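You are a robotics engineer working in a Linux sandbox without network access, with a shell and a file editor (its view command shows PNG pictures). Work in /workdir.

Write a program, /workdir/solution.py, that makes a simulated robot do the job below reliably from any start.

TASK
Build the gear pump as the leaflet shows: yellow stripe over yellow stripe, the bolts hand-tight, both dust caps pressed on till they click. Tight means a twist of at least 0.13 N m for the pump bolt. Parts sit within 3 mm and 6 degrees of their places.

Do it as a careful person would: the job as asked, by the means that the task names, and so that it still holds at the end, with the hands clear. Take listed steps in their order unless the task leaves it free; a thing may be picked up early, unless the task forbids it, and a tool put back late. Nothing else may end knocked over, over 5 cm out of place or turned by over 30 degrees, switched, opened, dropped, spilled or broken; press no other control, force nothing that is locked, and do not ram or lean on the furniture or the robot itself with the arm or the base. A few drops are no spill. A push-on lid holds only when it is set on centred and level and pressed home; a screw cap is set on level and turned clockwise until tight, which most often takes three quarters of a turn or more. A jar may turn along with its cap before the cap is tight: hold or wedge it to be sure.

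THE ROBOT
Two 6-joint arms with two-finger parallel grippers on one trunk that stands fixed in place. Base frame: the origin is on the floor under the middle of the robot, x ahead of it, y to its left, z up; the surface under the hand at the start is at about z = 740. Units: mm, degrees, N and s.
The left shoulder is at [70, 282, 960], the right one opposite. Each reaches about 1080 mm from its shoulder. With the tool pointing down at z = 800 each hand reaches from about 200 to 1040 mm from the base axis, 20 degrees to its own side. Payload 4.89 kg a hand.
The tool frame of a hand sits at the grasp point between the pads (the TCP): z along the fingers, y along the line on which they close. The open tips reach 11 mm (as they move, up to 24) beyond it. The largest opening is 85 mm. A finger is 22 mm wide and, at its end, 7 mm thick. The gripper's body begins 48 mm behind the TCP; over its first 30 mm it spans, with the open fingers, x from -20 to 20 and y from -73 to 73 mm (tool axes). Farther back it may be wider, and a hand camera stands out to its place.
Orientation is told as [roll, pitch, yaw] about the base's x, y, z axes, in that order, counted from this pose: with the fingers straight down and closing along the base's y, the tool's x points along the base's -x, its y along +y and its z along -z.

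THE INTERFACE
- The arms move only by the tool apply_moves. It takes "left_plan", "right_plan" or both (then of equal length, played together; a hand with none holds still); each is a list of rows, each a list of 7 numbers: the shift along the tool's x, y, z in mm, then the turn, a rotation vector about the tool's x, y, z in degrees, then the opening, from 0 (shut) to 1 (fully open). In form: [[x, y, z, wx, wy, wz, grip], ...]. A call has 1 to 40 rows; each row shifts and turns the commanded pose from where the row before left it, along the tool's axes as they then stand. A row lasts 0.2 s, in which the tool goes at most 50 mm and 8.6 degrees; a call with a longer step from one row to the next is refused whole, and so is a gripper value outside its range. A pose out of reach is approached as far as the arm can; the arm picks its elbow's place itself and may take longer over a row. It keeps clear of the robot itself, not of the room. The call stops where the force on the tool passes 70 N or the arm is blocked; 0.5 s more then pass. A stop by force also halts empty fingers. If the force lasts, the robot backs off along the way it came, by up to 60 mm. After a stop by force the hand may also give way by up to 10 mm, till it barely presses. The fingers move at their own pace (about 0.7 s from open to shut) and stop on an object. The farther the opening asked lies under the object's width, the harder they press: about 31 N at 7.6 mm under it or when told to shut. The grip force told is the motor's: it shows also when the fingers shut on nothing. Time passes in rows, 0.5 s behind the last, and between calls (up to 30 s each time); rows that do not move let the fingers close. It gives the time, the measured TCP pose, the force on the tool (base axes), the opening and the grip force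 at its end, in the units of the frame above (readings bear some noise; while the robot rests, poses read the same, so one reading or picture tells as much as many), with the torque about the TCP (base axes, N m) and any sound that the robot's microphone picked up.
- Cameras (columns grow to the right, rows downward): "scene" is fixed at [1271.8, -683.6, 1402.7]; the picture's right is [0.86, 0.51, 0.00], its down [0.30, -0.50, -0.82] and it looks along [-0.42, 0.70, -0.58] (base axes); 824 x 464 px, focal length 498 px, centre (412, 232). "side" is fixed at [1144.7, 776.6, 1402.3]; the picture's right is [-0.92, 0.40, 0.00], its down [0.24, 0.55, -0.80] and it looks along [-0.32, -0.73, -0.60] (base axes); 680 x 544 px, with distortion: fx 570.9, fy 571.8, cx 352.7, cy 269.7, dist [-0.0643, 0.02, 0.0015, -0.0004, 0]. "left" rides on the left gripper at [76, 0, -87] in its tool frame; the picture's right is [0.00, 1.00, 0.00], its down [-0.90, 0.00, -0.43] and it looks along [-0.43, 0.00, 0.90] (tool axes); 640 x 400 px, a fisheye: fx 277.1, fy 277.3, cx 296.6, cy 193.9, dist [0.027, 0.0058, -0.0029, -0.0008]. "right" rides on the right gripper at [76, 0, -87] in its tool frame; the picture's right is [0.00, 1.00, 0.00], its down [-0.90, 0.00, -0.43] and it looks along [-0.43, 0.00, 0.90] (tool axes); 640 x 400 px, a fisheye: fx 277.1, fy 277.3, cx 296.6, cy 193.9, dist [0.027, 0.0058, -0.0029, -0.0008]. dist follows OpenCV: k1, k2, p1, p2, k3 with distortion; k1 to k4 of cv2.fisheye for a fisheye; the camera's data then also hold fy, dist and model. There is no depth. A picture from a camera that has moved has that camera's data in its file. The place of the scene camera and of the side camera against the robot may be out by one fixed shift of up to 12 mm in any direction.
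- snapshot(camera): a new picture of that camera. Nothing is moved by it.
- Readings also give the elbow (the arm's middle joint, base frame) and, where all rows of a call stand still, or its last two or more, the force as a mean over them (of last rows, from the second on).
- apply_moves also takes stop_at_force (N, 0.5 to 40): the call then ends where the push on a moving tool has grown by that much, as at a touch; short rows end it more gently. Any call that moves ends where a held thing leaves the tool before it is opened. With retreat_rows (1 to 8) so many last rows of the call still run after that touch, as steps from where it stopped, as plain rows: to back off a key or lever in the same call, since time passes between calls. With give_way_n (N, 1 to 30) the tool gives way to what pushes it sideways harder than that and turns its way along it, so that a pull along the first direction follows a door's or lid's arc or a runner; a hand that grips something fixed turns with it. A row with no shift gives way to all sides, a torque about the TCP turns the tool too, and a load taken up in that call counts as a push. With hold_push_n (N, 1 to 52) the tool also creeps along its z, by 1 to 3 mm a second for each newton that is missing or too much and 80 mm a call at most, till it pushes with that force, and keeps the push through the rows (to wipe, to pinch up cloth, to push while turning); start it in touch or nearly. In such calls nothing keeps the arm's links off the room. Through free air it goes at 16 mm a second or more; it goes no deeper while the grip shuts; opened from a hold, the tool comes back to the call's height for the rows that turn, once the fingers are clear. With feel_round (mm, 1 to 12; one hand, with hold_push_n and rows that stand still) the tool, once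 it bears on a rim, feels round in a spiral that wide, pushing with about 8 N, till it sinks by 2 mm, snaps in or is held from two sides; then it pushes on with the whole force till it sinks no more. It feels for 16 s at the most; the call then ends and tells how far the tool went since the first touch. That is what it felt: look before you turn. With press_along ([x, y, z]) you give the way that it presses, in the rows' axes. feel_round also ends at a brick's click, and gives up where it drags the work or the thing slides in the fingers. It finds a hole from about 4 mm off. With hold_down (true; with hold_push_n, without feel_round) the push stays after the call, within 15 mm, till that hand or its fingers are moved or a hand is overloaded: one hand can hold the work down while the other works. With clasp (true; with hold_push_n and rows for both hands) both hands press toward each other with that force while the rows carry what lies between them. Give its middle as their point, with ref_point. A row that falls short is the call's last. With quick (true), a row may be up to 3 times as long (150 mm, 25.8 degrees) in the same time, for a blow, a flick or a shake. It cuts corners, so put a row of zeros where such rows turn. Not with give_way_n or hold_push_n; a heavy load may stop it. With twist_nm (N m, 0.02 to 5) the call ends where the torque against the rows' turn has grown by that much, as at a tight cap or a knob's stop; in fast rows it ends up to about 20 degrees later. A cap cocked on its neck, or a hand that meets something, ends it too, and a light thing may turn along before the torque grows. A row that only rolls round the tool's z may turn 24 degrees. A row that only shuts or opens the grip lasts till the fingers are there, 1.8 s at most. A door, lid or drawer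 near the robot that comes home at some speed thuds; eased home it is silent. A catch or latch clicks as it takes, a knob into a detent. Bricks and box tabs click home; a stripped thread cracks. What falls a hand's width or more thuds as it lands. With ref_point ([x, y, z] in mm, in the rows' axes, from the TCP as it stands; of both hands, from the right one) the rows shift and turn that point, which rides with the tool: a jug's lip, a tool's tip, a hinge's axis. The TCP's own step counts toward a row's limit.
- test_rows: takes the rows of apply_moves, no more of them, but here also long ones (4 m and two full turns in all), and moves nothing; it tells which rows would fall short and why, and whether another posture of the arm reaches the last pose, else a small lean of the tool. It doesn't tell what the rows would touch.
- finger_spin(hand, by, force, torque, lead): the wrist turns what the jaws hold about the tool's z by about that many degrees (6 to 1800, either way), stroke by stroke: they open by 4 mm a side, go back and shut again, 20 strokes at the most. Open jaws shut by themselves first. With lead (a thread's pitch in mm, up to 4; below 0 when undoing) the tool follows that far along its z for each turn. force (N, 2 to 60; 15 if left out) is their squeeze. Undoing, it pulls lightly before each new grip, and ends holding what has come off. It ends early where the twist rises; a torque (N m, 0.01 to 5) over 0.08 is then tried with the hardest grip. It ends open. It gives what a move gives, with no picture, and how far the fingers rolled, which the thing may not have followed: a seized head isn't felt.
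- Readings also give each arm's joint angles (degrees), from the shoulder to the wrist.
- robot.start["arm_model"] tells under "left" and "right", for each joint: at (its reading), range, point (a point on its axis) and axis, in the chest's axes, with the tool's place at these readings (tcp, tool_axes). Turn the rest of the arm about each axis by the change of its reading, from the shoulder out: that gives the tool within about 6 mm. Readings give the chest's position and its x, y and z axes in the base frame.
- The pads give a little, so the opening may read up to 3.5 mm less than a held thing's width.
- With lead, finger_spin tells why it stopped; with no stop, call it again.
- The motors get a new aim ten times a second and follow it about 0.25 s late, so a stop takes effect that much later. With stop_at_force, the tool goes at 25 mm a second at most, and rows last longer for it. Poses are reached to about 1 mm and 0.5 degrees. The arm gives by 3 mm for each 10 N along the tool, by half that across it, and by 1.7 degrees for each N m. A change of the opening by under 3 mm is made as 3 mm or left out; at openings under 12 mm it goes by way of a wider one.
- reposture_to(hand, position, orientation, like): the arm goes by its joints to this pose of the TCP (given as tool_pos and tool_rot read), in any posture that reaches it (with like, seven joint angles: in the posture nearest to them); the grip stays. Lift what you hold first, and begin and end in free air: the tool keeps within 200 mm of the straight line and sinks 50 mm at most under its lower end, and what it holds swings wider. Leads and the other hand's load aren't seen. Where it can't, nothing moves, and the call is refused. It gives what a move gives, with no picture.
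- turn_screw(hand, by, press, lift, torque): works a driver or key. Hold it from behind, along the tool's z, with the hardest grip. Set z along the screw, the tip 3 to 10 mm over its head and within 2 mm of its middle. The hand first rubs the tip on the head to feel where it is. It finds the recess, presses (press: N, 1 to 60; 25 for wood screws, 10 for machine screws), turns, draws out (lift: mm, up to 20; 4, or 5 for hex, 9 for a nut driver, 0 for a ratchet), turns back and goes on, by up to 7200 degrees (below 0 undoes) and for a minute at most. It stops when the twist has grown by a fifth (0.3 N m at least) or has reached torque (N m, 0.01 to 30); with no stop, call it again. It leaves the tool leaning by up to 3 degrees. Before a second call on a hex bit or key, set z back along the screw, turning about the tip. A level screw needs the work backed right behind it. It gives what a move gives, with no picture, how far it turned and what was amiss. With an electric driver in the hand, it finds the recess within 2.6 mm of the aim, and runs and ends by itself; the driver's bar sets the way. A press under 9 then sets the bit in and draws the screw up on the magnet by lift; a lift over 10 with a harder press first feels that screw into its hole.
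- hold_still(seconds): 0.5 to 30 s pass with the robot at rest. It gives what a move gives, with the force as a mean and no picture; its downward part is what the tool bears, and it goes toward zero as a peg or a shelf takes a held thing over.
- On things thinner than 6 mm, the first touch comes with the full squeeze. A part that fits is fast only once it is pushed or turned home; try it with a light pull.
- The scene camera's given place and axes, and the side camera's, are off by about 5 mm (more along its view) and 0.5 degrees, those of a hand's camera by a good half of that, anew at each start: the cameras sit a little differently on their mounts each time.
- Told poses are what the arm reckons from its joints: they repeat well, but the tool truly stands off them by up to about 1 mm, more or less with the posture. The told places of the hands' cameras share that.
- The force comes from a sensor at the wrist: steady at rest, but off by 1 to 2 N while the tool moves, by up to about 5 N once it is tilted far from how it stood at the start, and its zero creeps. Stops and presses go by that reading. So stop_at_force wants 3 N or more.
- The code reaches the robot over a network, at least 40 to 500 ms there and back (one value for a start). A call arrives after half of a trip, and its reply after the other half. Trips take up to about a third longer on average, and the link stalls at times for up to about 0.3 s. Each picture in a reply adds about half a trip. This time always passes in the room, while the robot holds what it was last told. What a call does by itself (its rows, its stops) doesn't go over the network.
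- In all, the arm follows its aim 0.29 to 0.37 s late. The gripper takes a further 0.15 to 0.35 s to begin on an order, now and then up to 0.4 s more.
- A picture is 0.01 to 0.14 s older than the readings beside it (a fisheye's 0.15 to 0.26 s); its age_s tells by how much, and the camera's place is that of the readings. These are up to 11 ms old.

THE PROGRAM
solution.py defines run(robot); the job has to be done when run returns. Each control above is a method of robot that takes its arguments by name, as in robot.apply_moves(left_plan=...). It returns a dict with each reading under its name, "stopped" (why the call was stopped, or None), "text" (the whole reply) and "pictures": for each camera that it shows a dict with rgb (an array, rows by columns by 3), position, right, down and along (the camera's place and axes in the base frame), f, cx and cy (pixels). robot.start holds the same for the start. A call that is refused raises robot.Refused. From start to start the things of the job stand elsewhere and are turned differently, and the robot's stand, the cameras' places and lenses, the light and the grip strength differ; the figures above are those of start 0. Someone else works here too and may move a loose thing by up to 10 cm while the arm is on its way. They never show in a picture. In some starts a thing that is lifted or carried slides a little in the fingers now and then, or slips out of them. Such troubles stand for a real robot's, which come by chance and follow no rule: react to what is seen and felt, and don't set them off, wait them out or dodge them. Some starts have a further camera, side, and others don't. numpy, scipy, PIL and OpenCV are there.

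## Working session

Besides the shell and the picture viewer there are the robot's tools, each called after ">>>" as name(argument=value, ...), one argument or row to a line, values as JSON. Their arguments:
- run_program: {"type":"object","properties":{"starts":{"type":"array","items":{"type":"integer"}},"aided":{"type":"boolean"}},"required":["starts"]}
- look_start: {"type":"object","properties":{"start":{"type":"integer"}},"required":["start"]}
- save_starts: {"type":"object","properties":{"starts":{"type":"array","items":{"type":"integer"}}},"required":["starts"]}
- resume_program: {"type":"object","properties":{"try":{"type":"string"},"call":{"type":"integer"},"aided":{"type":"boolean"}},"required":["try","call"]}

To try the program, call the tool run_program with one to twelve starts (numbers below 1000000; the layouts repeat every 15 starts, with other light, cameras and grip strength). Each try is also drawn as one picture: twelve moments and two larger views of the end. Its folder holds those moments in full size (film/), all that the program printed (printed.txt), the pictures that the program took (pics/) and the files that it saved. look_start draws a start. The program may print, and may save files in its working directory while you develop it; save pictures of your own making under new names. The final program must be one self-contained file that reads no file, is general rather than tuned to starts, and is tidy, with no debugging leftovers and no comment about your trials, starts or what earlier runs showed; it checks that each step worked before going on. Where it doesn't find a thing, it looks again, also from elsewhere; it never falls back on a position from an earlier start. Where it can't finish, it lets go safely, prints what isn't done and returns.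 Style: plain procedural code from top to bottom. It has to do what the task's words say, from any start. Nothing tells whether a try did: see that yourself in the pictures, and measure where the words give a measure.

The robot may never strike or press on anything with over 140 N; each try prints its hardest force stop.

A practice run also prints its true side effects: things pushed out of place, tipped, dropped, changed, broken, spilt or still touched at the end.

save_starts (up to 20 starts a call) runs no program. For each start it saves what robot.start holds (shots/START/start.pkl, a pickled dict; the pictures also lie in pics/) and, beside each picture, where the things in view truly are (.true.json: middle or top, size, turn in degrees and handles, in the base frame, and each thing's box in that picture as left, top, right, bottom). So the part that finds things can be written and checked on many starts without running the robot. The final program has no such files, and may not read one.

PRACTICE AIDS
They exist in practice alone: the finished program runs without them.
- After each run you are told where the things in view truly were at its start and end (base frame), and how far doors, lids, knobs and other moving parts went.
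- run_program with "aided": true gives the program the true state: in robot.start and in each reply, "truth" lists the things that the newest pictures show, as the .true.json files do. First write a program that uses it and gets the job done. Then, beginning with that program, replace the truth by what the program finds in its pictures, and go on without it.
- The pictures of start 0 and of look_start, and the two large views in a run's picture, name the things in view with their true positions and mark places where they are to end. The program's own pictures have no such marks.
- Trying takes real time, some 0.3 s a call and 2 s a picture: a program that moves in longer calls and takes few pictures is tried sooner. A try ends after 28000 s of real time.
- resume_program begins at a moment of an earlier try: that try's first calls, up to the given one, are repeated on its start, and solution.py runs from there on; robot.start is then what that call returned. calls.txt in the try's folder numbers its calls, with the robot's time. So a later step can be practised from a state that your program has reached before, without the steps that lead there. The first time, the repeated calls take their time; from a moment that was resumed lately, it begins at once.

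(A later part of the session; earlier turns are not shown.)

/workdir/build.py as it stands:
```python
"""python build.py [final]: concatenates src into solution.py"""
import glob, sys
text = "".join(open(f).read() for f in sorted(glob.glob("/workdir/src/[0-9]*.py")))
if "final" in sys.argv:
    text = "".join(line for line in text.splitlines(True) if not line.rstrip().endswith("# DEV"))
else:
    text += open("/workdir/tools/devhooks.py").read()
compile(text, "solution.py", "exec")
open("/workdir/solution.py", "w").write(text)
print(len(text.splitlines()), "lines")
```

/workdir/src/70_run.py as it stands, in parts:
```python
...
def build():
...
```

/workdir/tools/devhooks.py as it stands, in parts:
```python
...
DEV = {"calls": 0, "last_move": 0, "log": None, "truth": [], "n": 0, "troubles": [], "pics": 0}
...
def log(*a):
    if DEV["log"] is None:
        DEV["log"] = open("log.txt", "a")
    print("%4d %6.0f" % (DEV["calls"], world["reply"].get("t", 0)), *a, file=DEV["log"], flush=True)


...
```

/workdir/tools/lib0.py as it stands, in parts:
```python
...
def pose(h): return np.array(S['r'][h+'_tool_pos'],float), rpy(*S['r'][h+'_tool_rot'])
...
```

```bash
cd /workdir
cut -c1-230 runs/016_start13/log.txt | head -130
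```

```text
  17     28    !! {'left hand out of reach, approached as far as the arm can': 'row 1 (row 1: joint 6 at its end (1 is at the shoulder); short by 4.0 mm and 2.0 degrees)'}
  40     68    !! {'right hand out of reach, approached as far as the arm can': 'row 1 (row 1: joint 6 at its end (1 is at the shoulder); short by 4.0 mm and 2.0 degrees)'}
  69    118 calibrated right [-1.77  2.11 -4.84] [-0.34  0.18  0.25] [839.91  99.32 740.18] 89.99889071129061 0.9714722363728986
  94    168 calibrated left [ 0.3   2.57 -3.53] [-0.51 -0.16  0.06] [840.36 100.36 739.66] 90.05974511223259 0.9654662062160829
  94    168 stripe -0.018401604361308332 0.31647400204128623
 100    178   map leaflet foot [1094.  182.  743.] -93 0.47
 100    178   map leaflet [1078.08  181.43  877.  ] -92 0.00
 100    178   map base [840.36 100.36 770.66] -90 0.57
 100    178   map low rack [ 930.29 -105.03  762.5 ] 90 0.70
 100    178   map tall rack [950.39 315.33 770.  ] 90 0.68
 100    178   map wear plate [864.52 398.38 753.  ] 87 0.73
 100    178   map housing [663.29   5.41 751.  ] 95 0.69
 100    178   map cover [1025.39 -332.97  761.  ] -94 0.45
 100    178   map plate stand [864.52 398.38 744.25] 87 0.00
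 100    178   map clutter [1202. -463.  865.] 90 0.00
 100    178   map clutter [1202.  665.  865.] 90 0.00
 100    178   map idler gear [950.89 330.83 813.  ] 0 0.42
 100    178   map dowel [950.89 281.33 799.  ] 0 0.29
 100    178   map dowel [950.89 240.83 799.  ] 0 0.27
 100    178   map red cap [ 758.87 -364.35  749.  ] 0 0.54
 100    178   map blue cap [735.15   0.9  749.  ] 0 0.56
 100    178   map bushing [774.67 320.82 750.  ] 0 0.30
 100    178   map bushing [753.26 212.01 750.  ] 0 0.28
 100    178   map bushing [810.14 244.89 750.  ] 0 0.27
 100    178   map bushing [706.99 127.8  750.  ] 0 0.26
 100    178   map bolt [ 863.5  -381.67  747.78] 170 0.57
 100    178   map bolt [ 821.63 -126.63  747.78] 57 0.56
 100    178   map bolt [829.42 -49.47 747.78] 152 0.51
 100    178   map bolt [922.55 124.4  747.78] 2 0.46
 100    178   map drive gear [625.35 165.49 790.  ] 0 0.43
 100    178   plan bolt [922.55 124.4  747.78] left tilt 15 cost 3.9 lying [620.  312.  744.6]
 104    210       guess bolt lying 740.0 [914.2 124.  750.4] score 0.48 share 0.27
 104    210       guess bolt lying 740.0 [899.2 127.4 750.4] score 0.53 share 0.78
 104    210    close in 55.0 True [899.23 127.4  750.39] moved 25.0 7.5 true [829. -50. 747.]
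 104    210   plan bolt [899.23 127.4  750.39] left tilt 9 cost 4.2 lying [601.   317.09 744.6 ]
 107    221       guess bolt lying 740.0 [907.5 127.2 751.1] score 0.36 share 0.76
 107    221       guess bolt lying 740.0 [893.1 129.1 751.1] score 0.32 share 0.77
 107    221    close in 55.0 True [893.13 129.14 751.15] moved 69.5 177.4 true [829. -50. 747.]
 107    221   plan bolt [893.13 129.14 751.15] left tilt 9 cost 6.7 lying [639.   317.09 744.6 ]
 110    226       guess bolt lying 740.0 [898.7 127.2 751.1] score 0.36 share 0.77
 110    226       guess bolt lying 740.0 [888.9 130.5 751.1] score 0.30 share 0.56
 110    226       guess bolt lying 740.0 [875.3 122.3 753.8] score 0.23 share 0.58
 110    226    close in 55.0 True [898.75 127.17 751.15] moved 5.9 4.4 true [829. -50. 747.]
 113    231       guess bolt lying 740.0 [906.8 125.1 751.1] score 0.30 share 0.50
 113    231       guess bolt lying 740.0 [894.  130.7 751.1] score 0.24 share 0.55
 113    231    close in 22 True [906.78 125.13 751.15] moved 14.6 15.1 true [829. -50. 747.]
 114    233   plan bolt [906.78 125.13 751.15] left tilt 9 cost 5.3 lying [601.   317.09 744.6 ]
 117    244       guess bolt lying 740.0 [899.  127.6 750.4] score 0.49 share 0.75
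 117    244    close in 55.0 True [898.98 127.58 750.39] moved 82.9 168.2 true [829. -50. 747.]
 118    246 STEP 0 bushing cpu 38
 118    246   plan bushing [706.99 127.8  750.  ] left tilt 0 cost 1.5 None [840.34 115.86 789.66]
 121    260       guess bushing upright 740.0 [706.1 128.3 750. ] score 0.62 share 0.62
 121    260    close in 55.0 True [706.05 128.31 750.  ] moved 1.1 0.0 true [706. 128. 750.]
 124    264       guess bushing upright 740.0 [705.8 128.2 750. ] score 0.63 share 0.64
 124    264    close in 22 True [705.79 128.16 750.  ] moved 1.2 0.0 true [706. 128. 750.]
 126    268    gripped 19.6 [ 1.2  0.2 -0.1]
 128    269    fit gripped [ 0.16  0.09 -0.  ] share 0.57
 128    269    slip [-0.15  0.21  0.17] [ 0.1  0.2 -0. ]
 132    276    in hand [-0.34 -0.05 -0.03  0.03  0.  ] 0.58 wide [ 1.46 -2.17  0.37 -3.16  0.01] 0.80 width 19.6
 135    282    felt left 4.0 force [-0.2  0.   0.3] moment [0.03 0.01 0.01] off [0.04 0.2 ] stopped in row 8 (left hand): the force on the tool changed by as much as was asked; the commanded pose now lies on the row's line, as far
 136    282    !! apply_moves stopped: stopped in row 2 (left hand): it sank and bears again, or is held from two sides; the commanded pose is now the measured one heard: None
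 136    285    feel_round [ 1.24 -0.5  -3.05] {'stopped': 'stopped in row 2 (left hand): it sank and bears again, or is held from two sides; the commanded pose is now the measured one', 't': 285.0, 'the left tool went since the fi
 140    294    touch left over 0.4
 141    296 STEP 1 bushing cpu 44
 141    296   plan bushing [774.67 320.82 750.  ] left tilt 10 cost 1.8 None [840.37  84.86 789.66]
 144    304       guess bushing upright 740.0 [774.1 320.8 750. ] score 0.67 share 0.84
 144    304    close in 55.0 True [774.09 320.75 750.  ] moved 0.6 0.0 true [774. 321. 750.]
 147    308       guess bushing upright 740.0 [773.9 320.6 750. ] score 0.62 share 0.72
 147    308    close in 22 True [773.9  320.63 750.  ] moved 0.8 0.0 true [774. 321. 750.]
 149    313    gripped 20.1 [-0.3 -1.3 -0.8]
 151    314    fit gripped [0.15 0.08 0.03] share 0.63
 151    314    slip [ 0.21  0.11 -0.14] [-0.15  0.    0.29]
 155    322    in hand [-0.08 -0.02 -0.01 -0.03 -0.07] 0.71 wide [-0.06  0.07 -0.    1.33 -0.06] 0.66 width 20.1
 158    327    felt left 0.3 force [-0.1 -0.3 -0.7] moment [0.06 0.03 0.01] off [-0.17 -0.55] None
 162    335    touch left over 0.2
 163    337 STEP 2 dowel cpu 48
 163    337   plan dowel [950.89 240.83 799.  ] left tilt 20 cost 1.8 None [840.31 146.36 789.66]
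 166    342       guess dowel upright 774.0 [991.8 280.1 799. ] score 0.40 share 0.33
 166    342       guess dowel upright 774.0 [950.7 239.6 799. ] score 0.29 share 1.00
 166    342       guess dowel upright 774.0 [990.1 218.4 799. ] score 0.25 share 0.58
 166    342    close in 55.0 True [950.65 239.65 799.  ] moved 1.2 0.0 true [950. 241. 799.]
 169    346       guess dowel upright 774.0 [990.6 204.6 799. ] score 0.25 share 0.44
 169    346       guess dowel lying 740.0 [893.7 125.2 746.7] score 0.56 share 0.62
 169    346       guess dowel lying 740.0 [827.6 103.2 750. ] score 0.39 share 0.42
 169    346       guess dowel lying 740.0 [828.1 103.6 750. ] score 0.39 share 0.50
 169    346       guess dowel upright 740.0 [936.9 144.2 765. ] score 0.48 share 0.33
 169    346       guess dowel upright 740.0 [893.3 181.6 765. ] score 0.33 share 0.38
 169    346    close in 22 True [893.66 125.16 746.67] moved 122.8 114.0 true [950. 241. 799.]
 170    349   plan dowel [950.89 281.33 799.  ] left tilt 10 cost 1.9 None [840.31 146.36 789.66]
 173    353       guess dowel upright 774.0 [950.6 280.3 799. ] score 0.39 share 0.79
 173    353       guess dowel upright 774.0 [992.6 312.6 799. ] score 0.35 share 0.41
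 173    353       guess dowel upright 774.0 [952.  240.7 799. ] score 0.27 share 1.00
 173    353    close in 55.0 True [950.64 280.26 799.  ] moved 1.1 0.0 true [950. 281. 799.]
 176    357       guess dowel upright 774.0 [952.3 239.4 799. ] score 0.31 share 0.89
 176    357       guess dowel upright 774.0 [950.6 279.6 799. ] score 0.18 share 0.79
 176    357    close in 22 True [952.28 239.41 799.  ] moved 41.9 0.0 true [950. 241. 799.]
 177    359   plan dowel [952.28 239.41 799.  ] left tilt 20 cost 1.6 None [840.31 146.36 789.66]
 180    363       guess dowel upright 774.0 [994.1 276.8 799. ] score 0.42 share 0.42
 180    363       guess dowel upright 774.0 [951.3 239.3 799. ] score 0.36 share 1.00
 180    363       guess dowel upright 774.0 [990.7 217.7 799. ] score 0.22 share 0.50
 180    363    close in 55.0 True [951.27 239.31 799.  ] moved 1.0 0.0 true [950. 241. 799.]
 183    367       guess dowel upright 774.0 [992.7 265.  799. ] score 0.41 share 0.40
 183    367       guess dowel upright 774.0 [990.8 204.1 799. ] score 0.25 share 0.47
 183    367       guess dowel upright 774.0 [989.7 215.  799. ] score 0.25 share 0.43
 183    367       guess dowel lying 740.0 [827.6 103.1 750. ] score 0.38 share 0.50
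 183    367       guess dowel lying 740.0 [827.9 102.5 750. ] score 0.38 share 0.50
 183    367       guess dowel lying 740.0 [828.7 103.6 750. ] score 0.38 share 0.33
 183    367       guess dowel lying 740.0 [830.9 104.6 750. ] score 0.38 share 0.33
 183    367       guess dowel upright 740.0 [901.3 142.7 765. ] score 0.52 share 0.35
 183    367    close in 22 True [827.65 103.12 750.  ] moved 170.6 107.8 true [950. 241. 799.]
 184    369   plan dowel [893.66 125.16 746.67] left tilt 6 cost 5.9 lying [598.35 262.5  744.  ]
 187    377       guess dowel lying 740.0 [895.8 142.7 744. ] score 0.21 share 0.53
 187    377       guess dowel upright 740.0 [907.4 126.5 765. ] score 0.51 share 0.61
 187    377       guess dowel upright 740.0 [884.3 127.5 771. ] score 0.39 share 0.61
 187    377       guess dowel upright 774.0 [879.3 127.7 799. ] score 0.59 share 0.55
 187    377    close in 55.0 True [884.33 127.48 771.  ] moved 16.1 0.0 true [950. 241. 799.]
 187    377   plan dowel [884.33 127.48 771.  ] left tilt 0 cost 2.3 None [840.31 146.36 789.66]
 190    381       guess dowel upright 740.0 [911.4 126.2 765. ] score 0.53 share 0.59
 190    381       guess dowel upright 740.0 [885.4 127.5 771. ] score 0.41 share 0.75
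 190    381    close in 55.0 True [885.37 127.46 771.  ] moved 1.0 0.0 true [950. 241. 799.]
 193    385       guess dowel upright 740.0 [907.5 126.9 765. ] score 0.57 share 0.61
 193    385       guess dowel upright 740.0 [891.8 127.4 765. ] score 0.43 share 0.78
 193    385    close in 22 True [891.84 127.4  765.  ] moved 9.6 0.0 true [950. 241. 799.]
 194    388   plan dowel [891.84 127.4  765.  ] left tilt 0 cost 1.5 None [840.31 146.36 789.66]
 197    391       guess dowel upright 740.0 [888.8 126.1 771. ] score 0.49 share 0.43
 197    391       guess dowel upright 740.0 [904.5 125.8 765. ] score 0.46 share 0.61
 197    391       guess dowel upright 740.0 [912.  126.3 765. ] score 0.45 share 0.70
 197    391       guess dowel upright 740.0 [867.6 154.7 771. ] score 0.42 share 0.50
 197    391    close in 55.0 True [912.04 126.34 765.  ] moved 20.2 0.0 true [950. 241. 799.]
 197    391   plan dowel [912.04 126.34 765.  ] left tilt 10 cost 1.1 None [840.31 146.36 789.66]
```

View /workdir/runs/016_start4/film.png

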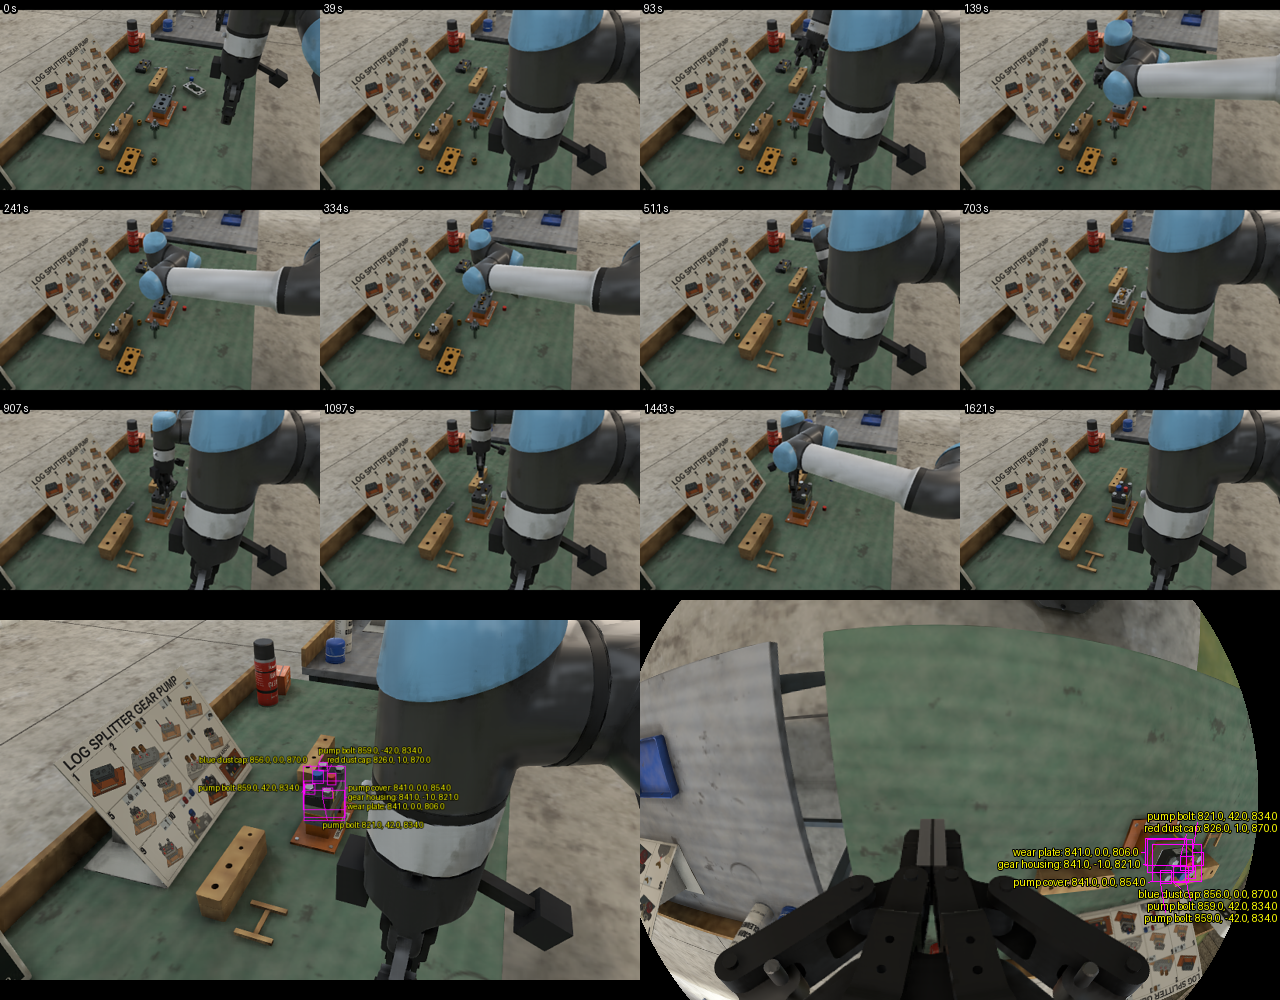

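```bash
cd /workdir; cat > tools/lg.sh <<'EOF'
#!/bin/bash
# lg.sh RUNDIR [grep -v pattern]: compact log
grep -v -E "guess|  map |slip |fit gripped|joint 6 at its end${2:+|$2}" runs/$1/log.txt | sed -E 's/stopped in row [0-9]+ \((left|right) hand\): //; s/the force on the tool changed by as much.*/STOP/; s/; the commanded pose.{0,40}//; s/ +/ /g; s/\[ /[/g; s/ \]/]/g' | cut -c1-${W:-170}
EOF
chmod +x tools/lg.sh; tools/lg.sh 016_start4 "close in|gripped|!! apply" | head -150
```

```text
 69 110 calibrated right [1.3 0.94 -5.65] [-0.11 0.38 -0.2] [840.24 -0.2 739.89] 90.0988185242833 0.9576826196473551
 94 153 calibrated left [3.23 -1.93 -0.38] [-0.09 0.51 -0.15] [839.67 -0.12 739.67] 90.07396313609817 0.9767211490837048
 94 153 stripe -0.011614009099793017 0.4160652858053641
 101 178 STEP 0 bushing cpu 26
 101 178 plan bushing [779.04 268.96 750.] left tilt 10 cost 1.6 None [839.65 15.38 789.67]
 115 202 in hand [-0.1 -0.02 -0.01 -0.03 0.1] 0.82 wide [0.26 -0.27 0.02 -0.29 0.08] 0.80 width 19.5
 118 207 felt left 0.3 force [0. -0.3 -0.3] moment [-0.04 -0.1 0.] off [0.12 -0.42] None
 122 215 touch left over -0.1
 123 217 STEP 1 bushing cpu 30
 123 217 plan bushing [939.38 360.57 750.] left tilt 20 cost 2.2 None [839.69 -15.62 789.67]
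 137 242 in hand [0.27 0.06 0.05 -0.05 0.07] 0.85 wide [-0.77 0.83 0.1 4.45 0.1] 0.92 width 19.5
 140 247 felt left 0.3 force [-0.1 -0.2 0.2] moment [-0.05 -0.03 0.01] off [0.12 -0.12] None
 144 255 touch left over -0.3
 145 257 STEP 2 dowel cpu 33
 145 257 plan dowel [950.14 140.33 799.] left tilt 20 cost 1.9 None [839.61 45.88 789.67]
 159 278 in hand [0.04 0. 0. -0.06 0.03] 0.71 wide [0.59 0.39 0.3 3.7 0.11] 0.88 width 8.0
 162 283 felt left 11.4 force [0.3 -0.2 1.1] moment [-0.05 -0.05 -0.01] off [-0.1 0.14] STOP
 163 290 feel_round [-0.2 -2.76 2.04] {'stopped': 'it sank and bears again, or is held from two sidesthe left tool went since the first touch': [-0.3, -2.9, -12.3], 'stop
 167 298 touch left over -0.1
 168 300 STEP 3 dowel cpu 34
 168 300 plan dowel [948.64 180.83 799.] left tilt 20 cost 2.1 None [839.73 -46.12 789.67]
 182 322 in hand [-0.04 -0.01 -0.01 0.01 0.01] 0.28 wide [-0.4 0.14 -0.06 2.06 0.] 0.28 width 7.7
 185 326 felt left 12.3 force [0.2 0.1 1.2] moment [-0.11 -0.03 0.] off [0.18 -0.06] STOP
 186 333 feel_round [-0.52 -2.36 3.13] {'stopped': 'it sank and bears again, or is held from two sidesthe left tool went since the first touch': [-0.7, -2.5, -12.2], 'sto
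 191 351 touch right over -0.4
 192 353 STEP 4 wear plate cpu 36
 192 353 plan wear plate [864. 295.34 753.] left tilt 28 cost 3.1 None [839.67 -0.12 801.67]
 207 381 in hand [0.13 -0.02 0. -0.24 0.11] 0.80 wide [0.13 0.31 0.2 -1.3 0.15] 0.83 width 57.9
 211 395 felt left 0.4 force [0.4 0. 1.7] moment [-0.07 -0.12 0.04] off [0.25 0.97] STOP
 215 404 touch left over 0.4
 216 406 STEP 5 idler gear cpu 38
 216 406 plan idler gear [950.14 231.83 813.] left tilt 28 cost 0.8 None [839.69 -15.62 791.67]
 230 428 in hand [0.01 0.01 0. -0.01 0.02] 0.58 wide [-0.34 -1.19 -0.73 0.73 -0.01] 0.67 width 12.2
 233 434 felt left 0.7 force [-0.1 0.1 1.9] moment [-0.09 -0.06 0.] off [-0.18 0.35] STOP
 237 444 touch left over 0.0
 238 446 STEP 6 drive gear cpu 39
 238 446 plan drive gear [817.4 155.6 790.] left tilt 20 cost 0.8 None [839.65 15.38 753.67]
 252 468 in hand [0.03 0. 0. -0. -0.01] 0.17 wide [1.01 0.58 0.48 -0.24 0.01] 0.33 width 12.2
 255 479 felt left 1.3 force [0.3 -1.1 2.] moment [-0.06 -0.07 0.01] off [-0.04 1.29] STOP
 259 488 touch left over -0.1
 260 489 STEP 7 housing cpu 41
 260 489 plan housing [739.23 -197.33 751.] right tilt 28 cost 1.7 None [840.24 -0.2 809.89]
 276 520 in hand [0.34 -0.03 0.02 -0.05 0.14] 0.88 wide [1.07 -0.09 0.26 0.38 0.17] 0.85 width 57.9
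 280 534 felt left 0.4 force [0. -0.3 2.] moment [-0.06 -0.12 -0.04] off [0.35 -1.] STOP
 284 544 touch right over 0.0
 285 546 STEP 8 bushing cpu 44
 285 546 plan bushing [906.23 104.89 750.] left tilt 10 cost 2.9 None [839.65 15.38 831.67]
 302 584 in hand [0.39 0.05 0.05 -0.07 0.03] 0.69 wide [2.15 -0.69 0.42 -2.29 -0.05] 0.94 width 19.5
 305 591 felt left -2.1 force [-0.6 0.1 3.7] moment [0.01 -0.07 0.02] off [-0.05 -0.4] None
 309 599 touch left over 0.2
 310 601 STEP 9 bushing cpu 46
 310 601 plan bushing [1032.03 228.91 750.] left tilt 28 cost 3.0 None [839.69 -15.62 831.67]
 325 636 in hand [0. 0. 0. -0.02 0.03] 0.91 wide [0.65 -0.15 0.1 -3.13 0.01] 0.90 width 19.2
 328 643 felt left 0.4 force [-0.1 -0.5 1.1] moment [-0.08 -0.07 0.03] off [0.12 0.12] STOP
 332 653 touch left over -0.5
 333 655 STEP 10 cover cpu 47
 333 655 plan cover [1062.36 -323.16 761.] right tilt 33 cost 5.5 upright [620. -450. 740.]
 348 690 felt left -0.1 force [0.1 -0.4 1.] moment [-0.17 -0.15 -0.08] off [-0.4 0.05] STOP
 350 694 plan cover [620. -450. 761.] right tilt 20 cost 1.0 None [840.24 -0.2 832.59]
 364 718 in hand [0.53 0. 0.05 -0.2 0.06] 0.74 wide [1. -0.05 0.25 -0.88 0.] 0.83 width 57.9
 367 727 felt left -0.6 force [0.6 1.3 3.7] moment [-0.37 -0.07 -0.01] off [0.65 0.98] None
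 371 737 touch right over -0.1
 375 742 cover [-0.63 0.37 -0.14] [0. 0. -0.19] share 0.84
 376 743 STEP 11 bolt cpu 53
 376 743 plan bolt [838.02 -154. 747.78] right tilt 38 cost 1.4 None [821.68 42.45 801.89]
 390 769 in hand [-0. -0.01 0.01 -0.06 0.05] 0.82 wide [0.23 -0. 0.09 -1.3 0.06] 0.91 width 9.3
 393 777 felt left 1.4 force [-0.1 0. 0.] moment [-0.02 0.12 -0.02] off [0.28 -0.13] None
 397 788 touch right over -0.6
 401 860 spin [-0.78 -0.65 -3.85] 25.9 {'stopped': None, 't': 859.9, 'fingers rolled': 1040.0, 'strokes': 7}
 402 860 !! finger_spin stopped: the twist at the wrist rose to the torque asked for heard: None
 402 907 spin [-0.58 -1.15 -4.85] 25.9 {'stopped': 'the twist at the wrist rose to the torque asked for', 't': 907.1, 'fingers rolled': 405.0, 'strokes': 5}
 405 915 touch right over -6.6
 409 923 cover [-0.36 0.56 -0.1] [0. 0. 0.09] share 0.87
 410 924 STEP 12 bolt cpu 57
 410 924 plan bolt [791.61 -387.9 747.78] right tilt 30 cost 2.4 None [859.94 -41.78 801.89]
 424 949 in hand [-0.2 -0.01 -0.01 0. -0.17] 0.65 wide [1.33 0.2 0.29 -0.67 -0.21] 0.83 width 9.3
 427 957 felt left -0.8 force [0.4 0.2 0.] moment [-0.2 -0.25 -0.23] off [0.75 -0.05] None
 431 969 touch right over -0.4
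 435 1041 spin [-0.64 0.08 -2.75] 29.1 {'stopped': None, 't': 1040.8, 'fingers rolled': 1050.0, 'strokes': 7}
 436 1041 !! finger_spin stopped: the twist at the wrist rose to the torque asked for heard: None
 436 1088 spin [-0.94 -0.02 -4.45] 28.8 {'stopped': 'the twist at the wrist rose to the torque asked for', 't': 1087.8, 'fingers rolled': 404.0, 'strokes': 5}
 439 1095 touch right over -6.4
 443 1103 cover [-0.55 1.05 -0.11] [0. 0. 0.01] share 0.93
 444 1104 STEP 13 bolt cpu 60
 444 1104 plan bolt [966.89 -345.59 747.78] right tilt 45 cost 2.1 None [822.36 -41.69 801.89]
 458 1131 in hand [-0. -0. 0. -0.03 -0.09] 0.60 wide [0.03 -0.11 0.1 -0.11 -0.08] 0.65 width 9.3
 461 1138 felt left -0.7 force [-0.9 0.3 0.4] moment [-0.15 -0.08 -0.04] off [-0.07 -0.15] None
 465 1149 touch right over -0.4
 469 1220 spin [-1.66 -1.21 -4.25] 25.9 {'stopped': None, 't': 1220.1, 'fingers rolled': 1050.0, 'strokes': 7}
 470 1220 !! finger_spin stopped: the twist at the wrist rose to the torque asked for heard: None
 470 1267 spin [-1.06 -0.81 -5.75] 25.9 {'stopped': 'the twist at the wrist rose to the torque asked for', 't': 1266.9, 'fingers rolled': 379.0, 'strokes': 5}
 473 1275 touch right over -6.6
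 477 1282 cover [-0.35 0.49 -0.08] [0. 0. 0.08] share 0.83
 478 1283 STEP 14 bolt cpu 63
 478 1283 plan bolt [988.11 32.6 747.78] right tilt 40 cost 6.8 lying [601. -257.91 744.6]
 492 1315 felt left -0.2 force [-0.3 -0.1 1.6] moment [-0.17 0.03 0.09] off [0.26 -0.32] STOP
 494 1319 plan bolt [619.93 -225.12 747.78] left tilt 52 cost 2.3 None [859.04 42.29 801.67]
 509 1352 in hand [0.03 -0. 0.01 -0.03 0.14] 0.57 wide [0.1 -0.41 0.3 -0.33 0.19] 0.68 width 9.3
 512 1359 felt left -0.4 force [0. -0.4 0.] moment [-0.15 -0.09 0.05] off [0.12 0.62] None
 516 1370 touch left over -0.4
 520 1443 spin [-0.24 -0.39 -3.24] 28.8 {'stopped': None, 't': 1443.2, 'fingers rolled': 1050.0, 'strokes': 7}
 521 1443 !! finger_spin stopped: the twist at the wrist rose to the torque asked for heard: None
 521 1491 spin [-0.14 -0.19 -5.14] 28.8 {'stopped': 'the twist at the wrist rose to the torque asked for', 't': 1491.1, 'fingers rolled': 404.0, 'strokes': 5}
 524 1499 touch left over -6.6
 528 1506 cover [-0.5 0.6 0.] [0. 0. -0.49] share 0.90
 529 1507 STEP 15 red cap cpu 71
 529 1507 plan red cap [750.41 -46.01 749.] left tilt 36 cost 2.4 None [825.27 0.49 861.67]
 544 1538 in hand [0. -0.03 -0.02 -0.01 0.04] 0.44 wide [-0.38 -0.45 -0.44 2.32 -0.2] 0.93 width 17.6
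 547 1544 felt left 0.9 force [0.3 0. 1.1] moment [0.13 -0.24 0.05] off [0.77 0.42] STOP
 551 1554 touch left over 0.0
 552 1557 pressed 25 -1.5743218984895293 [-1.4 0.9 2.7] snap
 553 1559 STEP 16 blue cap cpu 76
 553 1559 plan blue cap [774.62 -289.97 749.] right tilt 10 cost 3.1 None [855.84 0.19 861.89]
 568 1589 in hand [-0. -0. 0. 0.07 0.02] 0.58 wide [1.92 -1.7 0.78 2.99 -0.] 0.92 width 22.7
 571 1594 felt left 6.7 force [1.1 -0.1 -1.] moment [-0.15 -0.1 -0.03] off [0.97 -0.03] STOP
 572 1602 feel_round [1.87 -0.13 0.18] {'stopped': 'it sank and bears again, or is held from two sides'the right tool went since the first touch': [0.3, -0.2, -3.2], 'sto
 576 1611 touch right over -0.0
 577 1614 pressed 25 -1.6354262578772705 [-0.7 1.8 4.] snap
 579 1621 END 0 left; pics 111 cpu 79
```

```bash
cd /workdir; tools/lg.sh 016_start0 "gripped|close in.*moved [01]\." | head -120
```

```text
 69 123 calibrated right [-0.39 -1.37 0.25] [-0.04 0.04 0.] [859.89 -0.16 739.57] 90.17436894096139 0.9671641791044776
 94 172 calibrated left [0.42 0.29 -4.58] [-0.31 -0.19 0.] [859.91 -0.16 740.39] 89.90426023330863 0.974
 94 172 stripe 0.010829083090196348 -0.11623652515526517
 101 199 STEP 0 bushing cpu 26
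 101 199 plan bushing [738.5 -76.13 750.] left tilt 20 cost 1.6 None [859.88 -15.66 790.39]
 115 223 in hand [-0.01 -0.01 -0. 0.02 0.12] 0.86 wide [-1.72 0.76 -0.18 5.06 0.15] 0.85 width 19.6
 118 229 felt left -0.1 force [0.1 -0.7 0.3] moment [0.17 -0.05 0.] off [0.17 0.1] None
 123 247 touch right over -0.3
 124 249 STEP 1 bushing cpu 30
 124 249 plan bushing [863.06 -404.37 750.] right tilt 20 cost 2.0 None [859.85 15.34 789.57]
 138 276 in hand [-0.09 -0.03 -0.02 -0.04 0.04] 0.86 wide [-1.85 0.91 -0.16 5.39 0.05] 0.73 width 19.9
 141 281 felt left 0.1 force [-0.2 0.1 0.1] moment [-0.06 -0.05 -0.01] off [-0.16 -0.05] None
 146 300 touch left over 0.3
 147 302 STEP 2 dowel cpu 33
 147 302 plan dowel [750.31 -141.32 799.] right tilt 10 cost 1.7 None [860.03 -46.16 789.57]
 162 338 in hand [-0.04 -0. -0. 0.01 -0.] 0.28 wide [-0.09 0.53 0.07 4.44 0.01] 0.38 width 8.1
 165 343 felt left 12.3 force [0. 0.2 0.3] moment [-0.07 -0.06 -0.01] off [0.16 -0.48] STOP
 166 343 !! apply_moves stopped: it sank and bears again, or is held from two sides
 166 349 feel_round [-0.54 3.02 3.13] {'stopped': 'it sank and bears again, or is held from two sidesthe right tool went since the first touch': [-0.8, 3.4, -12.3], 'stop
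 170 358 touch right over -0.4
 171 360 STEP 3 dowel cpu 36
 171 360 plan dowel [750.31 -181.82 799.] right tilt 20 cost 1.8 None [859.75 45.84 789.57]
 174 369 close in 55.0 True [749.65 -183.78 799.] moved 2.1 0.0 true [750. -181. 799.]
 185 392 in hand [-0.02 -0. -0. 0.01 0.02] 0.21 wide [-0.44 0.16 -0.06 3. -0.02] 0.56 width 8.1
 188 398 felt left 12.6 force [0.2 0. 1.] moment [-0.03 -0.04 -0.01] off [0.47 -0.35] STOP
 189 398 !! apply_moves stopped: it sank and bears again, or is held from two sides
 189 404 feel_round [1.17 2.35 3.3] {'stopped': 'it sank and bears again, or is held from two sidesthe right tool went since the first touch': [0.8, 2.6, -12.2], 'stopped
 194 422 touch left over -0.2
 195 424 STEP 4 wear plate cpu 38
 195 424 plan wear plate [840.67 -288.2 753.] right tilt 36 cost 3.7 None [859.89 -0.16 801.57]
 210 456 in hand [0.14 0.07 0.07 0.13 -0.08] 0.80 wide [0.19 0.27 0.26 -0.28 -0.13] 0.86 width 58.0
 214 470 felt left 0.2 force [-0.4 -0.3 1.5] moment [-0.05 -0.09 0.03] off [0.55 -0.89] STOP
 218 480 touch right over -0.1
 219 482 STEP 5 idler gear cpu 40
 219 482 plan idler gear [750.31 -231.32 813.] right tilt 20 cost 0.6 None [859.85 15.34 791.57]
 233 507 in hand [-0.04 -0.01 -0.01 0.01 0.01] 0.33 wide [-1.44 -0.61 -0.6 0.07 0.] 0.33 width 12.0
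 236 515 felt left 0.4 force [0.3 0. 1.9] moment [-0.01 0. 0.] off [0.14 0.26] STOP
 241 534 touch left over -0.1
 242 536 STEP 6 drive gear cpu 42
 242 536 plan drive gear [739.31 52.24 790.] left tilt 28 cost 0.9 None [859.88 -15.66 754.39]
 245 542 close in 55.0 True [739.52 49.97 790.] moved 2.3 0.0 true [740. 52. 790.]
 256 560 in hand [0.01 0.01 0. -0. -0.02] 0.25 wide [0.3 0.73 0.47 -0.34 -0.01] 0.17 width 12.0
 259 570 felt left 21.2 force [-0.2 -0.9 1.6] moment [0.18 0.08 -0.06] off [0.6 -1.31] STOP
 262 577 felt left 0.0 force [-0.2 -0.2 2.2] moment [0.08 0. -0.04] off [0.07 -0.14] STOP
 268 597 touch right over -0.4
 269 599 STEP 7 housing cpu 44
 269 599 plan housing [949.72 171.05 751.] left tilt 20 cost 1.8 None [859.91 -0.16 810.39]
 285 632 in hand [0.16 -0.02 0.01 -0.02 0.31] 0.83 wide [0.55 -0.26 0.05 -0.4 0.37] 0.82 width 58.0
 289 648 felt left 0.0 force [-1.1 1.7 1.2] moment [0.17 -0.07 0.02] off [0.28 -1.28] None
 293 658 touch left over 0.5
 294 661 STEP 8 bushing cpu 46
 294 661 plan bushing [685.71 -258.35 750.] right tilt 10 cost 1.9 None [859.94 -15.66 831.57]
 307 686 !! apply_moves stopped: the held thing left the tool
 307 690 TROUBLE the arm was stopped on its way @ place_part>move_part>insert>travel
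 311 694 plan bushing [976.93 -184.98 750.] right tilt 28 cost 1.8 None [859.94 -15.66 831.57]
 323 718 !! apply_moves stopped: the held thing left the tool
 323 720 TROUBLE the arm was stopped on its way @ place_part>move_part>insert>travel
 327 724 plan bushing [825.71 -113.35 750.] right tilt 28 cost 2.1 None [859.94 -15.66 831.57]
 330 731 close in 55.0 True [825.59 -113.22 750.] moved 14.3 91.1 true [826. -113. 750.]
 330 731 plan bushing [981.33 -141.15 750.] right tilt 45 cost 5.4 None [859.94 -15.66 831.57]
 333 743 close in 55.0 True [980.04 -142.36 750.] moved 14.8 0.0 true [981. -142. 750.]
 333 743 plan bushing [980.04 -142.36 750.] right tilt 28 cost 1.9 None [859.94 -15.66 831.57]
 337 757 close in 55.0 True [981.28 -142.22 750.] moved 14.7 91.6 true [981. -142. 750.]
 337 757 plan bushing [981.28 -142.22 750.] right tilt 52 cost 3.5 None [859.94 -15.66 831.57]
 340 761 close in 55.0 True [980.03 -145.07 750.] moved 16.5 0.0 true [981. -142. 750.]
 340 761 plan bushing [980.03 -145.07 750.] right tilt 28 cost 1.9 None [859.94 -15.66 831.57]
 343 766 close in 55.0 True [980.95 -142.27 750.] moved 16.3 91.5 true [981. -142. 750.]
 343 766 plan bushing [980.95 -142.27 750.] right tilt 52 cost 3.5 None [859.94 -15.66 831.57]
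 346 770 close in 55.0 True [979.58 -144.7 750.] moved 16.1 90.0 true [981. -142. 750.]
 346 770 plan bushing [979.58 -144.7 750.] right tilt 38 cost 6.7 None [859.94 -15.66 831.57]
 350 786 close in 55.0 True [980.69 -142.4 750.] moved 14.4 0.0 true [981. -142. 750.]
 350 786 plan bushing [980.69 -142.4 750.] right tilt 28 cost 1.9 None [859.94 -15.66 831.57]
 357 804 close in 22 True [980.41 -143.12 750.] moved 13.6 91.5 true [981. -142. 750.]
 358 806 plan bushing [980.41 -143.12 750.] right tilt 52 cost 3.5 None [859.94 -15.66 831.57]
 361 810 close in 55.0 True [979.65 -144.59 750.] moved 15.4 89.8 true [981. -142. 750.]
 361 810 plan bushing [979.65 -144.59 750.] right tilt 38 cost 6.8 None [859.94 -15.66 831.57]
 365 825 close in 55.0 True [980.73 -142.47 750.] moved 14.3 0.0 true [981. -142. 750.]
 365 825 plan bushing [980.73 -142.47 750.] right tilt 28 cost 1.9 None [859.94 -15.66 831.57]
 369 838 close in 55.0 True [981.14 -142.21 750.] moved 14.4 91.5 true [981. -142. 750.]
 369 838 plan bushing [981.14 -142.21 750.] right tilt 52 cost 3.5 None [859.94 -15.66 831.57]
 372 842 close in 55.0 True [979.37 -144.64 750.] moved 16.0 89.6 true [981. -142. 750.]
 372 842 TROUBLE too many attempts @ build>do_step
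 373 848 END 9 left; pics 85 cpu 63
```

```bash
cd /workdir; ls runs/016_start0/pics | head -8; cat > tools/vs.py <<'EOF'
"""vs.py RUN pattern [pattern...]: contact sheet of kept views"""
import sys, glob, cv2, numpy as np, os
fs=[]
for p in sys.argv[1:]:
    fs+=sorted(glob.glob('/workdir/runs/'+p))
S=int(os.environ.get('S',250)); C=int(os.environ.get('C',6))
ims=[]
for f in fs:
    im=cv2.resize(cv2.imread(f),(S,S),interpolation=cv2.INTER_AREA); cv2.putText(im,f.split('/')[3][4:].replace('start','')+' '+os.path.basename(f)[1:-4],(2,12),0,0.42,(255,255,255),1); ims.append(im)
while len(ims)%C: ims.append(np.zeros((S,S,3),np.uint8))
cv2.imwrite('/workdir/view/a.png',np.vstack([np.hstack(ims[i:i+C]) for i in range(0,len(ims),C)])); print(len(fs))
EOF
python tools/vs.py '016_start4/v*dowel*' '016_start0/v*dowel*' '016_start13/v016*dowel*' '016_start13/v017*dowel*' '016_start4/v*gear*'
```

```text
000_left.json
000_left.png
000_right.json
000_right.png
000_scene.json
000_scene.png
000_side.json
000_side.png
23
```

View /workdir/view/a.png

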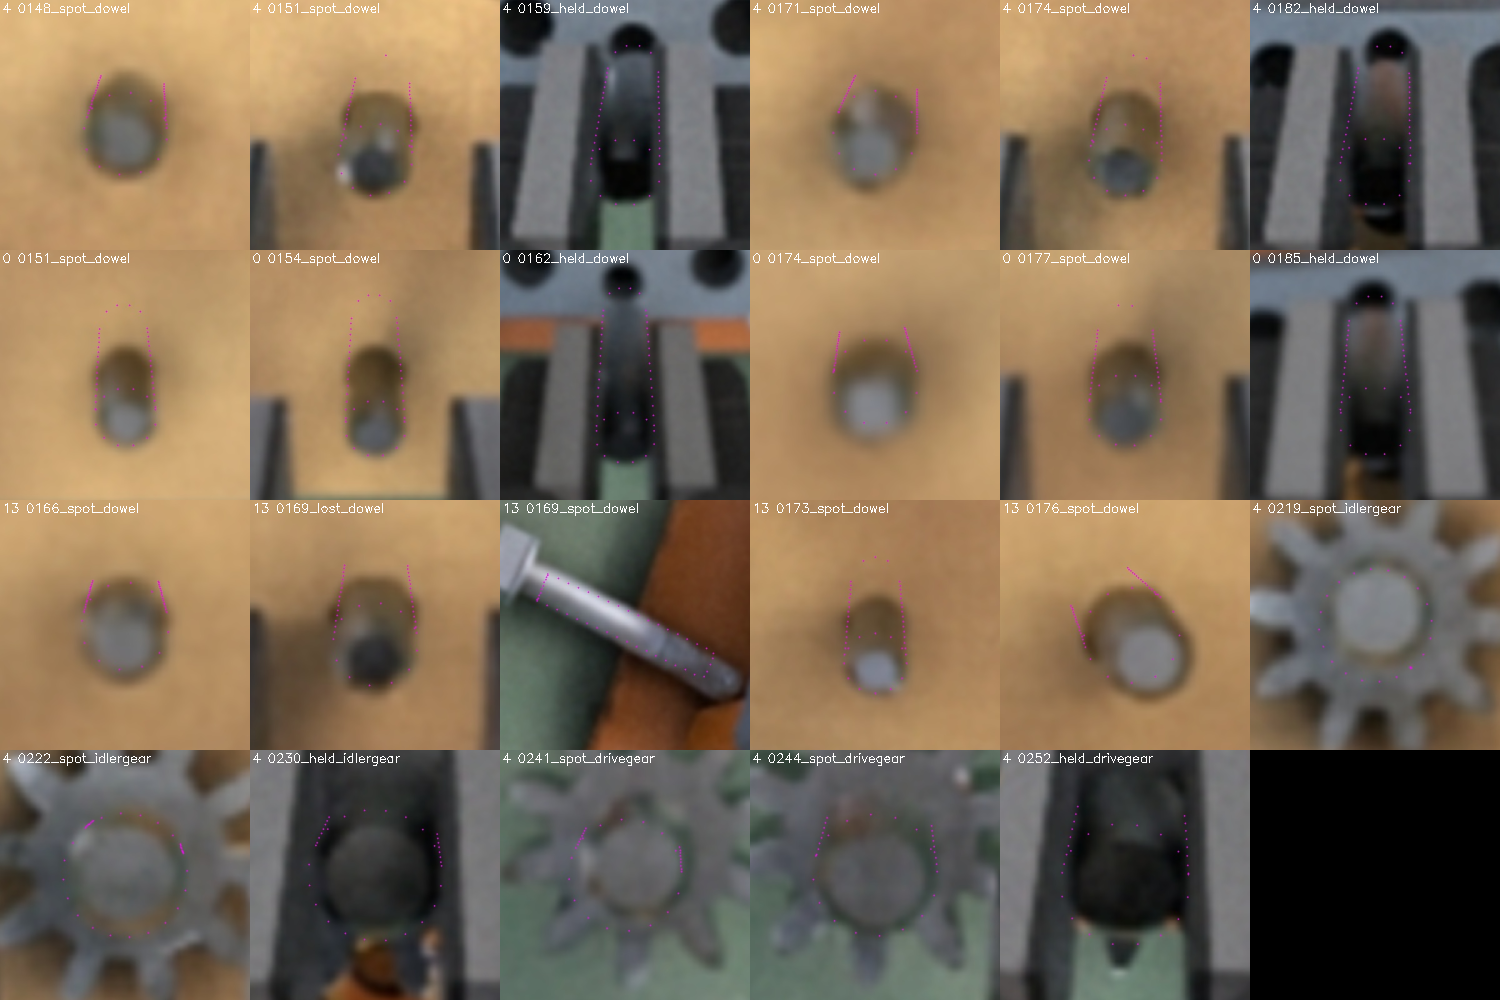

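```bash
cd /workdir; awk '$1>=294 && $1<=333' runs/016_start0/log.txt | sed -E 's/ +/ /g' | cut -c1-150; sed -n 300,325p runs/016_start0/calls.txt | tr '\n' ';'; python tools/vs.py '016_start0/v029[5-9]*' '016_start0/v03[0-5]*' '016_start13/v01[01]*bolt*'
```

```text
 294 661 STEP 8 bushing cpu 46
 294 661 plan bushing [ 685.71 -258.35 750. ] right tilt 10 cost 1.9 None [859.94 -15.66 831.57]
 298 673 guess bushing upright 740.0 [ 685.8 -258.4 750. ] score 0.76 share 0.77
 298 673 close in 55.0 True [ 685.83 -258.41 750. ] moved 0.1 0.0 true [ 686. -258. 750.]
 301 678 guess bushing upright 740.0 [ 685.6 -258.3 750. ] score 0.79 share 0.62
 301 678 close in 22 True [ 685.56 -258.28 750. ] moved 0.2 0.0 true [ 686. -258. 750.]
 303 682 gripped 19.9 [0.3 1.1 0.7]
 305 683 fit gripped [-0.05 -0.28 0.01] share 0.61
 305 683 slip [ 0.39 -0.15 -0.14] [-0.02 -0.1 -0.1 ]
 307 686 !! apply_moves stopped: stopped in row 13 (right hand): the held thing left the tool; the commanded pose is now the measured one heard: None
 307 690 TROUBLE the arm was stopped on its way @ place_part>move_part>insert>travel
 311 694 guess bushing upright 740.0 [ 825.7 -113.4 750. ] score 0.60 share 0.59
 311 694 guess bushing lying 740.0 [ 827.3 -112.6 750. ] score 0.64 share 0.48
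 311 694 plan bushing [ 976.93 -184.98 750. ] right tilt 28 cost 1.8 None [859.94 -15.66 831.57]
 314 704 guess bushing upright 740.0 [ 977.3 -185.1 750. ] score 0.65 share 0.86
 314 704 close in 55.0 True [ 977.29 -185.11 750. ] moved 0.4 0.0 true [ 977. -185. 750.]
 317 709 guess bushing upright 740.0 [ 977.3 -185. 750. ] score 0.57 share 0.84
 317 709 close in 22 True [ 977.35 -185.01 750. ] moved 0.4 0.0 true [ 977. -185. 750.]
 319 714 gripped 19.6 [0.1 0.5 0. ]
 321 715 fit gripped [ 0.23 -0.08 0.12] share 0.68
 321 715 slip [-0.08 -0.09 0.11] [-0.3 -0. -0. ]
 323 718 !! apply_moves stopped: stopped in row 7 (right hand): the held thing left the tool; the commanded pose is now the measured one heard: None
 323 720 TROUBLE the arm was stopped on its way @ place_part>move_part>insert>travel
 327 724 guess bushing upright 740.0 [ 980.7 -142.4 750. ] score 0.60 share 0.57
 327 724 guess bushing lying 740.0 [ 981.3 -141.2 750. ] score 0.57 share 0.60
 327 724 guess bushing lying 740.0 [899.9 -57.6 756. ] score 0.23 share 0.72
 327 724 guess bushing lying 740.0 [882.2 -75.4 756. ] score 0.20 share 0.71
 327 724 plan bushing [ 825.71 -113.35 750. ] right tilt 28 cost 2.1 None [859.94 -15.66 831.57]
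 330 731 guess bushing upright 740.0 [ 825.6 -113.6 750. ] score 0.70 share 0.46
 330 731 guess bushing lying 740.0 [ 825.6 -113.2 750. ] score 0.71 share 0.73
 330 731 close in 55.0 True [ 825.59 -113.22 750. ] moved 14.3 91.1 true [ 826. -113. 750.]
 330 731 plan bushing [ 981.33 -141.15 750. ] right tilt 45 cost 5.4 None [859.94 -15.66 831.57]
 333 743 guess bushing lying 740.0 [ 979.4 -142.5 750. ] score 0.55 share 0.42
 333 743 guess bushing upright 740.0 [ 980. -142.4 750. ] score 0.58 share 0.62
 333 743 close in 55.0 True [ 980.04 -142.36 750. ] moved 14.8 0.0 true [ 981. -142. 750.]
 333 743 plan bushing [ 980.04 -142.36 750. ] right tilt 28 cost 1.9 None [859.94 -15.66 831.57]
300 677.8 s hold_still;301 678.1 s snapshot;302 680.5 s apply_moves;303 682.0 s apply_moves;304 683.3 s hold_still;305 683.6 s snapshot;306 685.9 s apply_moves;307 689.8 s apply_moves;308 691.2 s apply_moves;309 693.0 s apply_moves;310 694.3 s hold_still;311 694.7 s snapshot;312 703.0 s apply_moves;313 704.4 s hold_still;314 704.7 s snapshot;315 707.8 s apply_moves;316 709.1 s hold_still;317 709.5 s snapshot;318 712.0 s apply_moves;319 713.8 s apply_moves;320 715.1 s hold_still;321 715.4 s snapshot;322 717.7 s apply_moves;323 719.8 s apply_moves;324 721.2 s apply_moves;325 723.2 s apply_moves;21
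```

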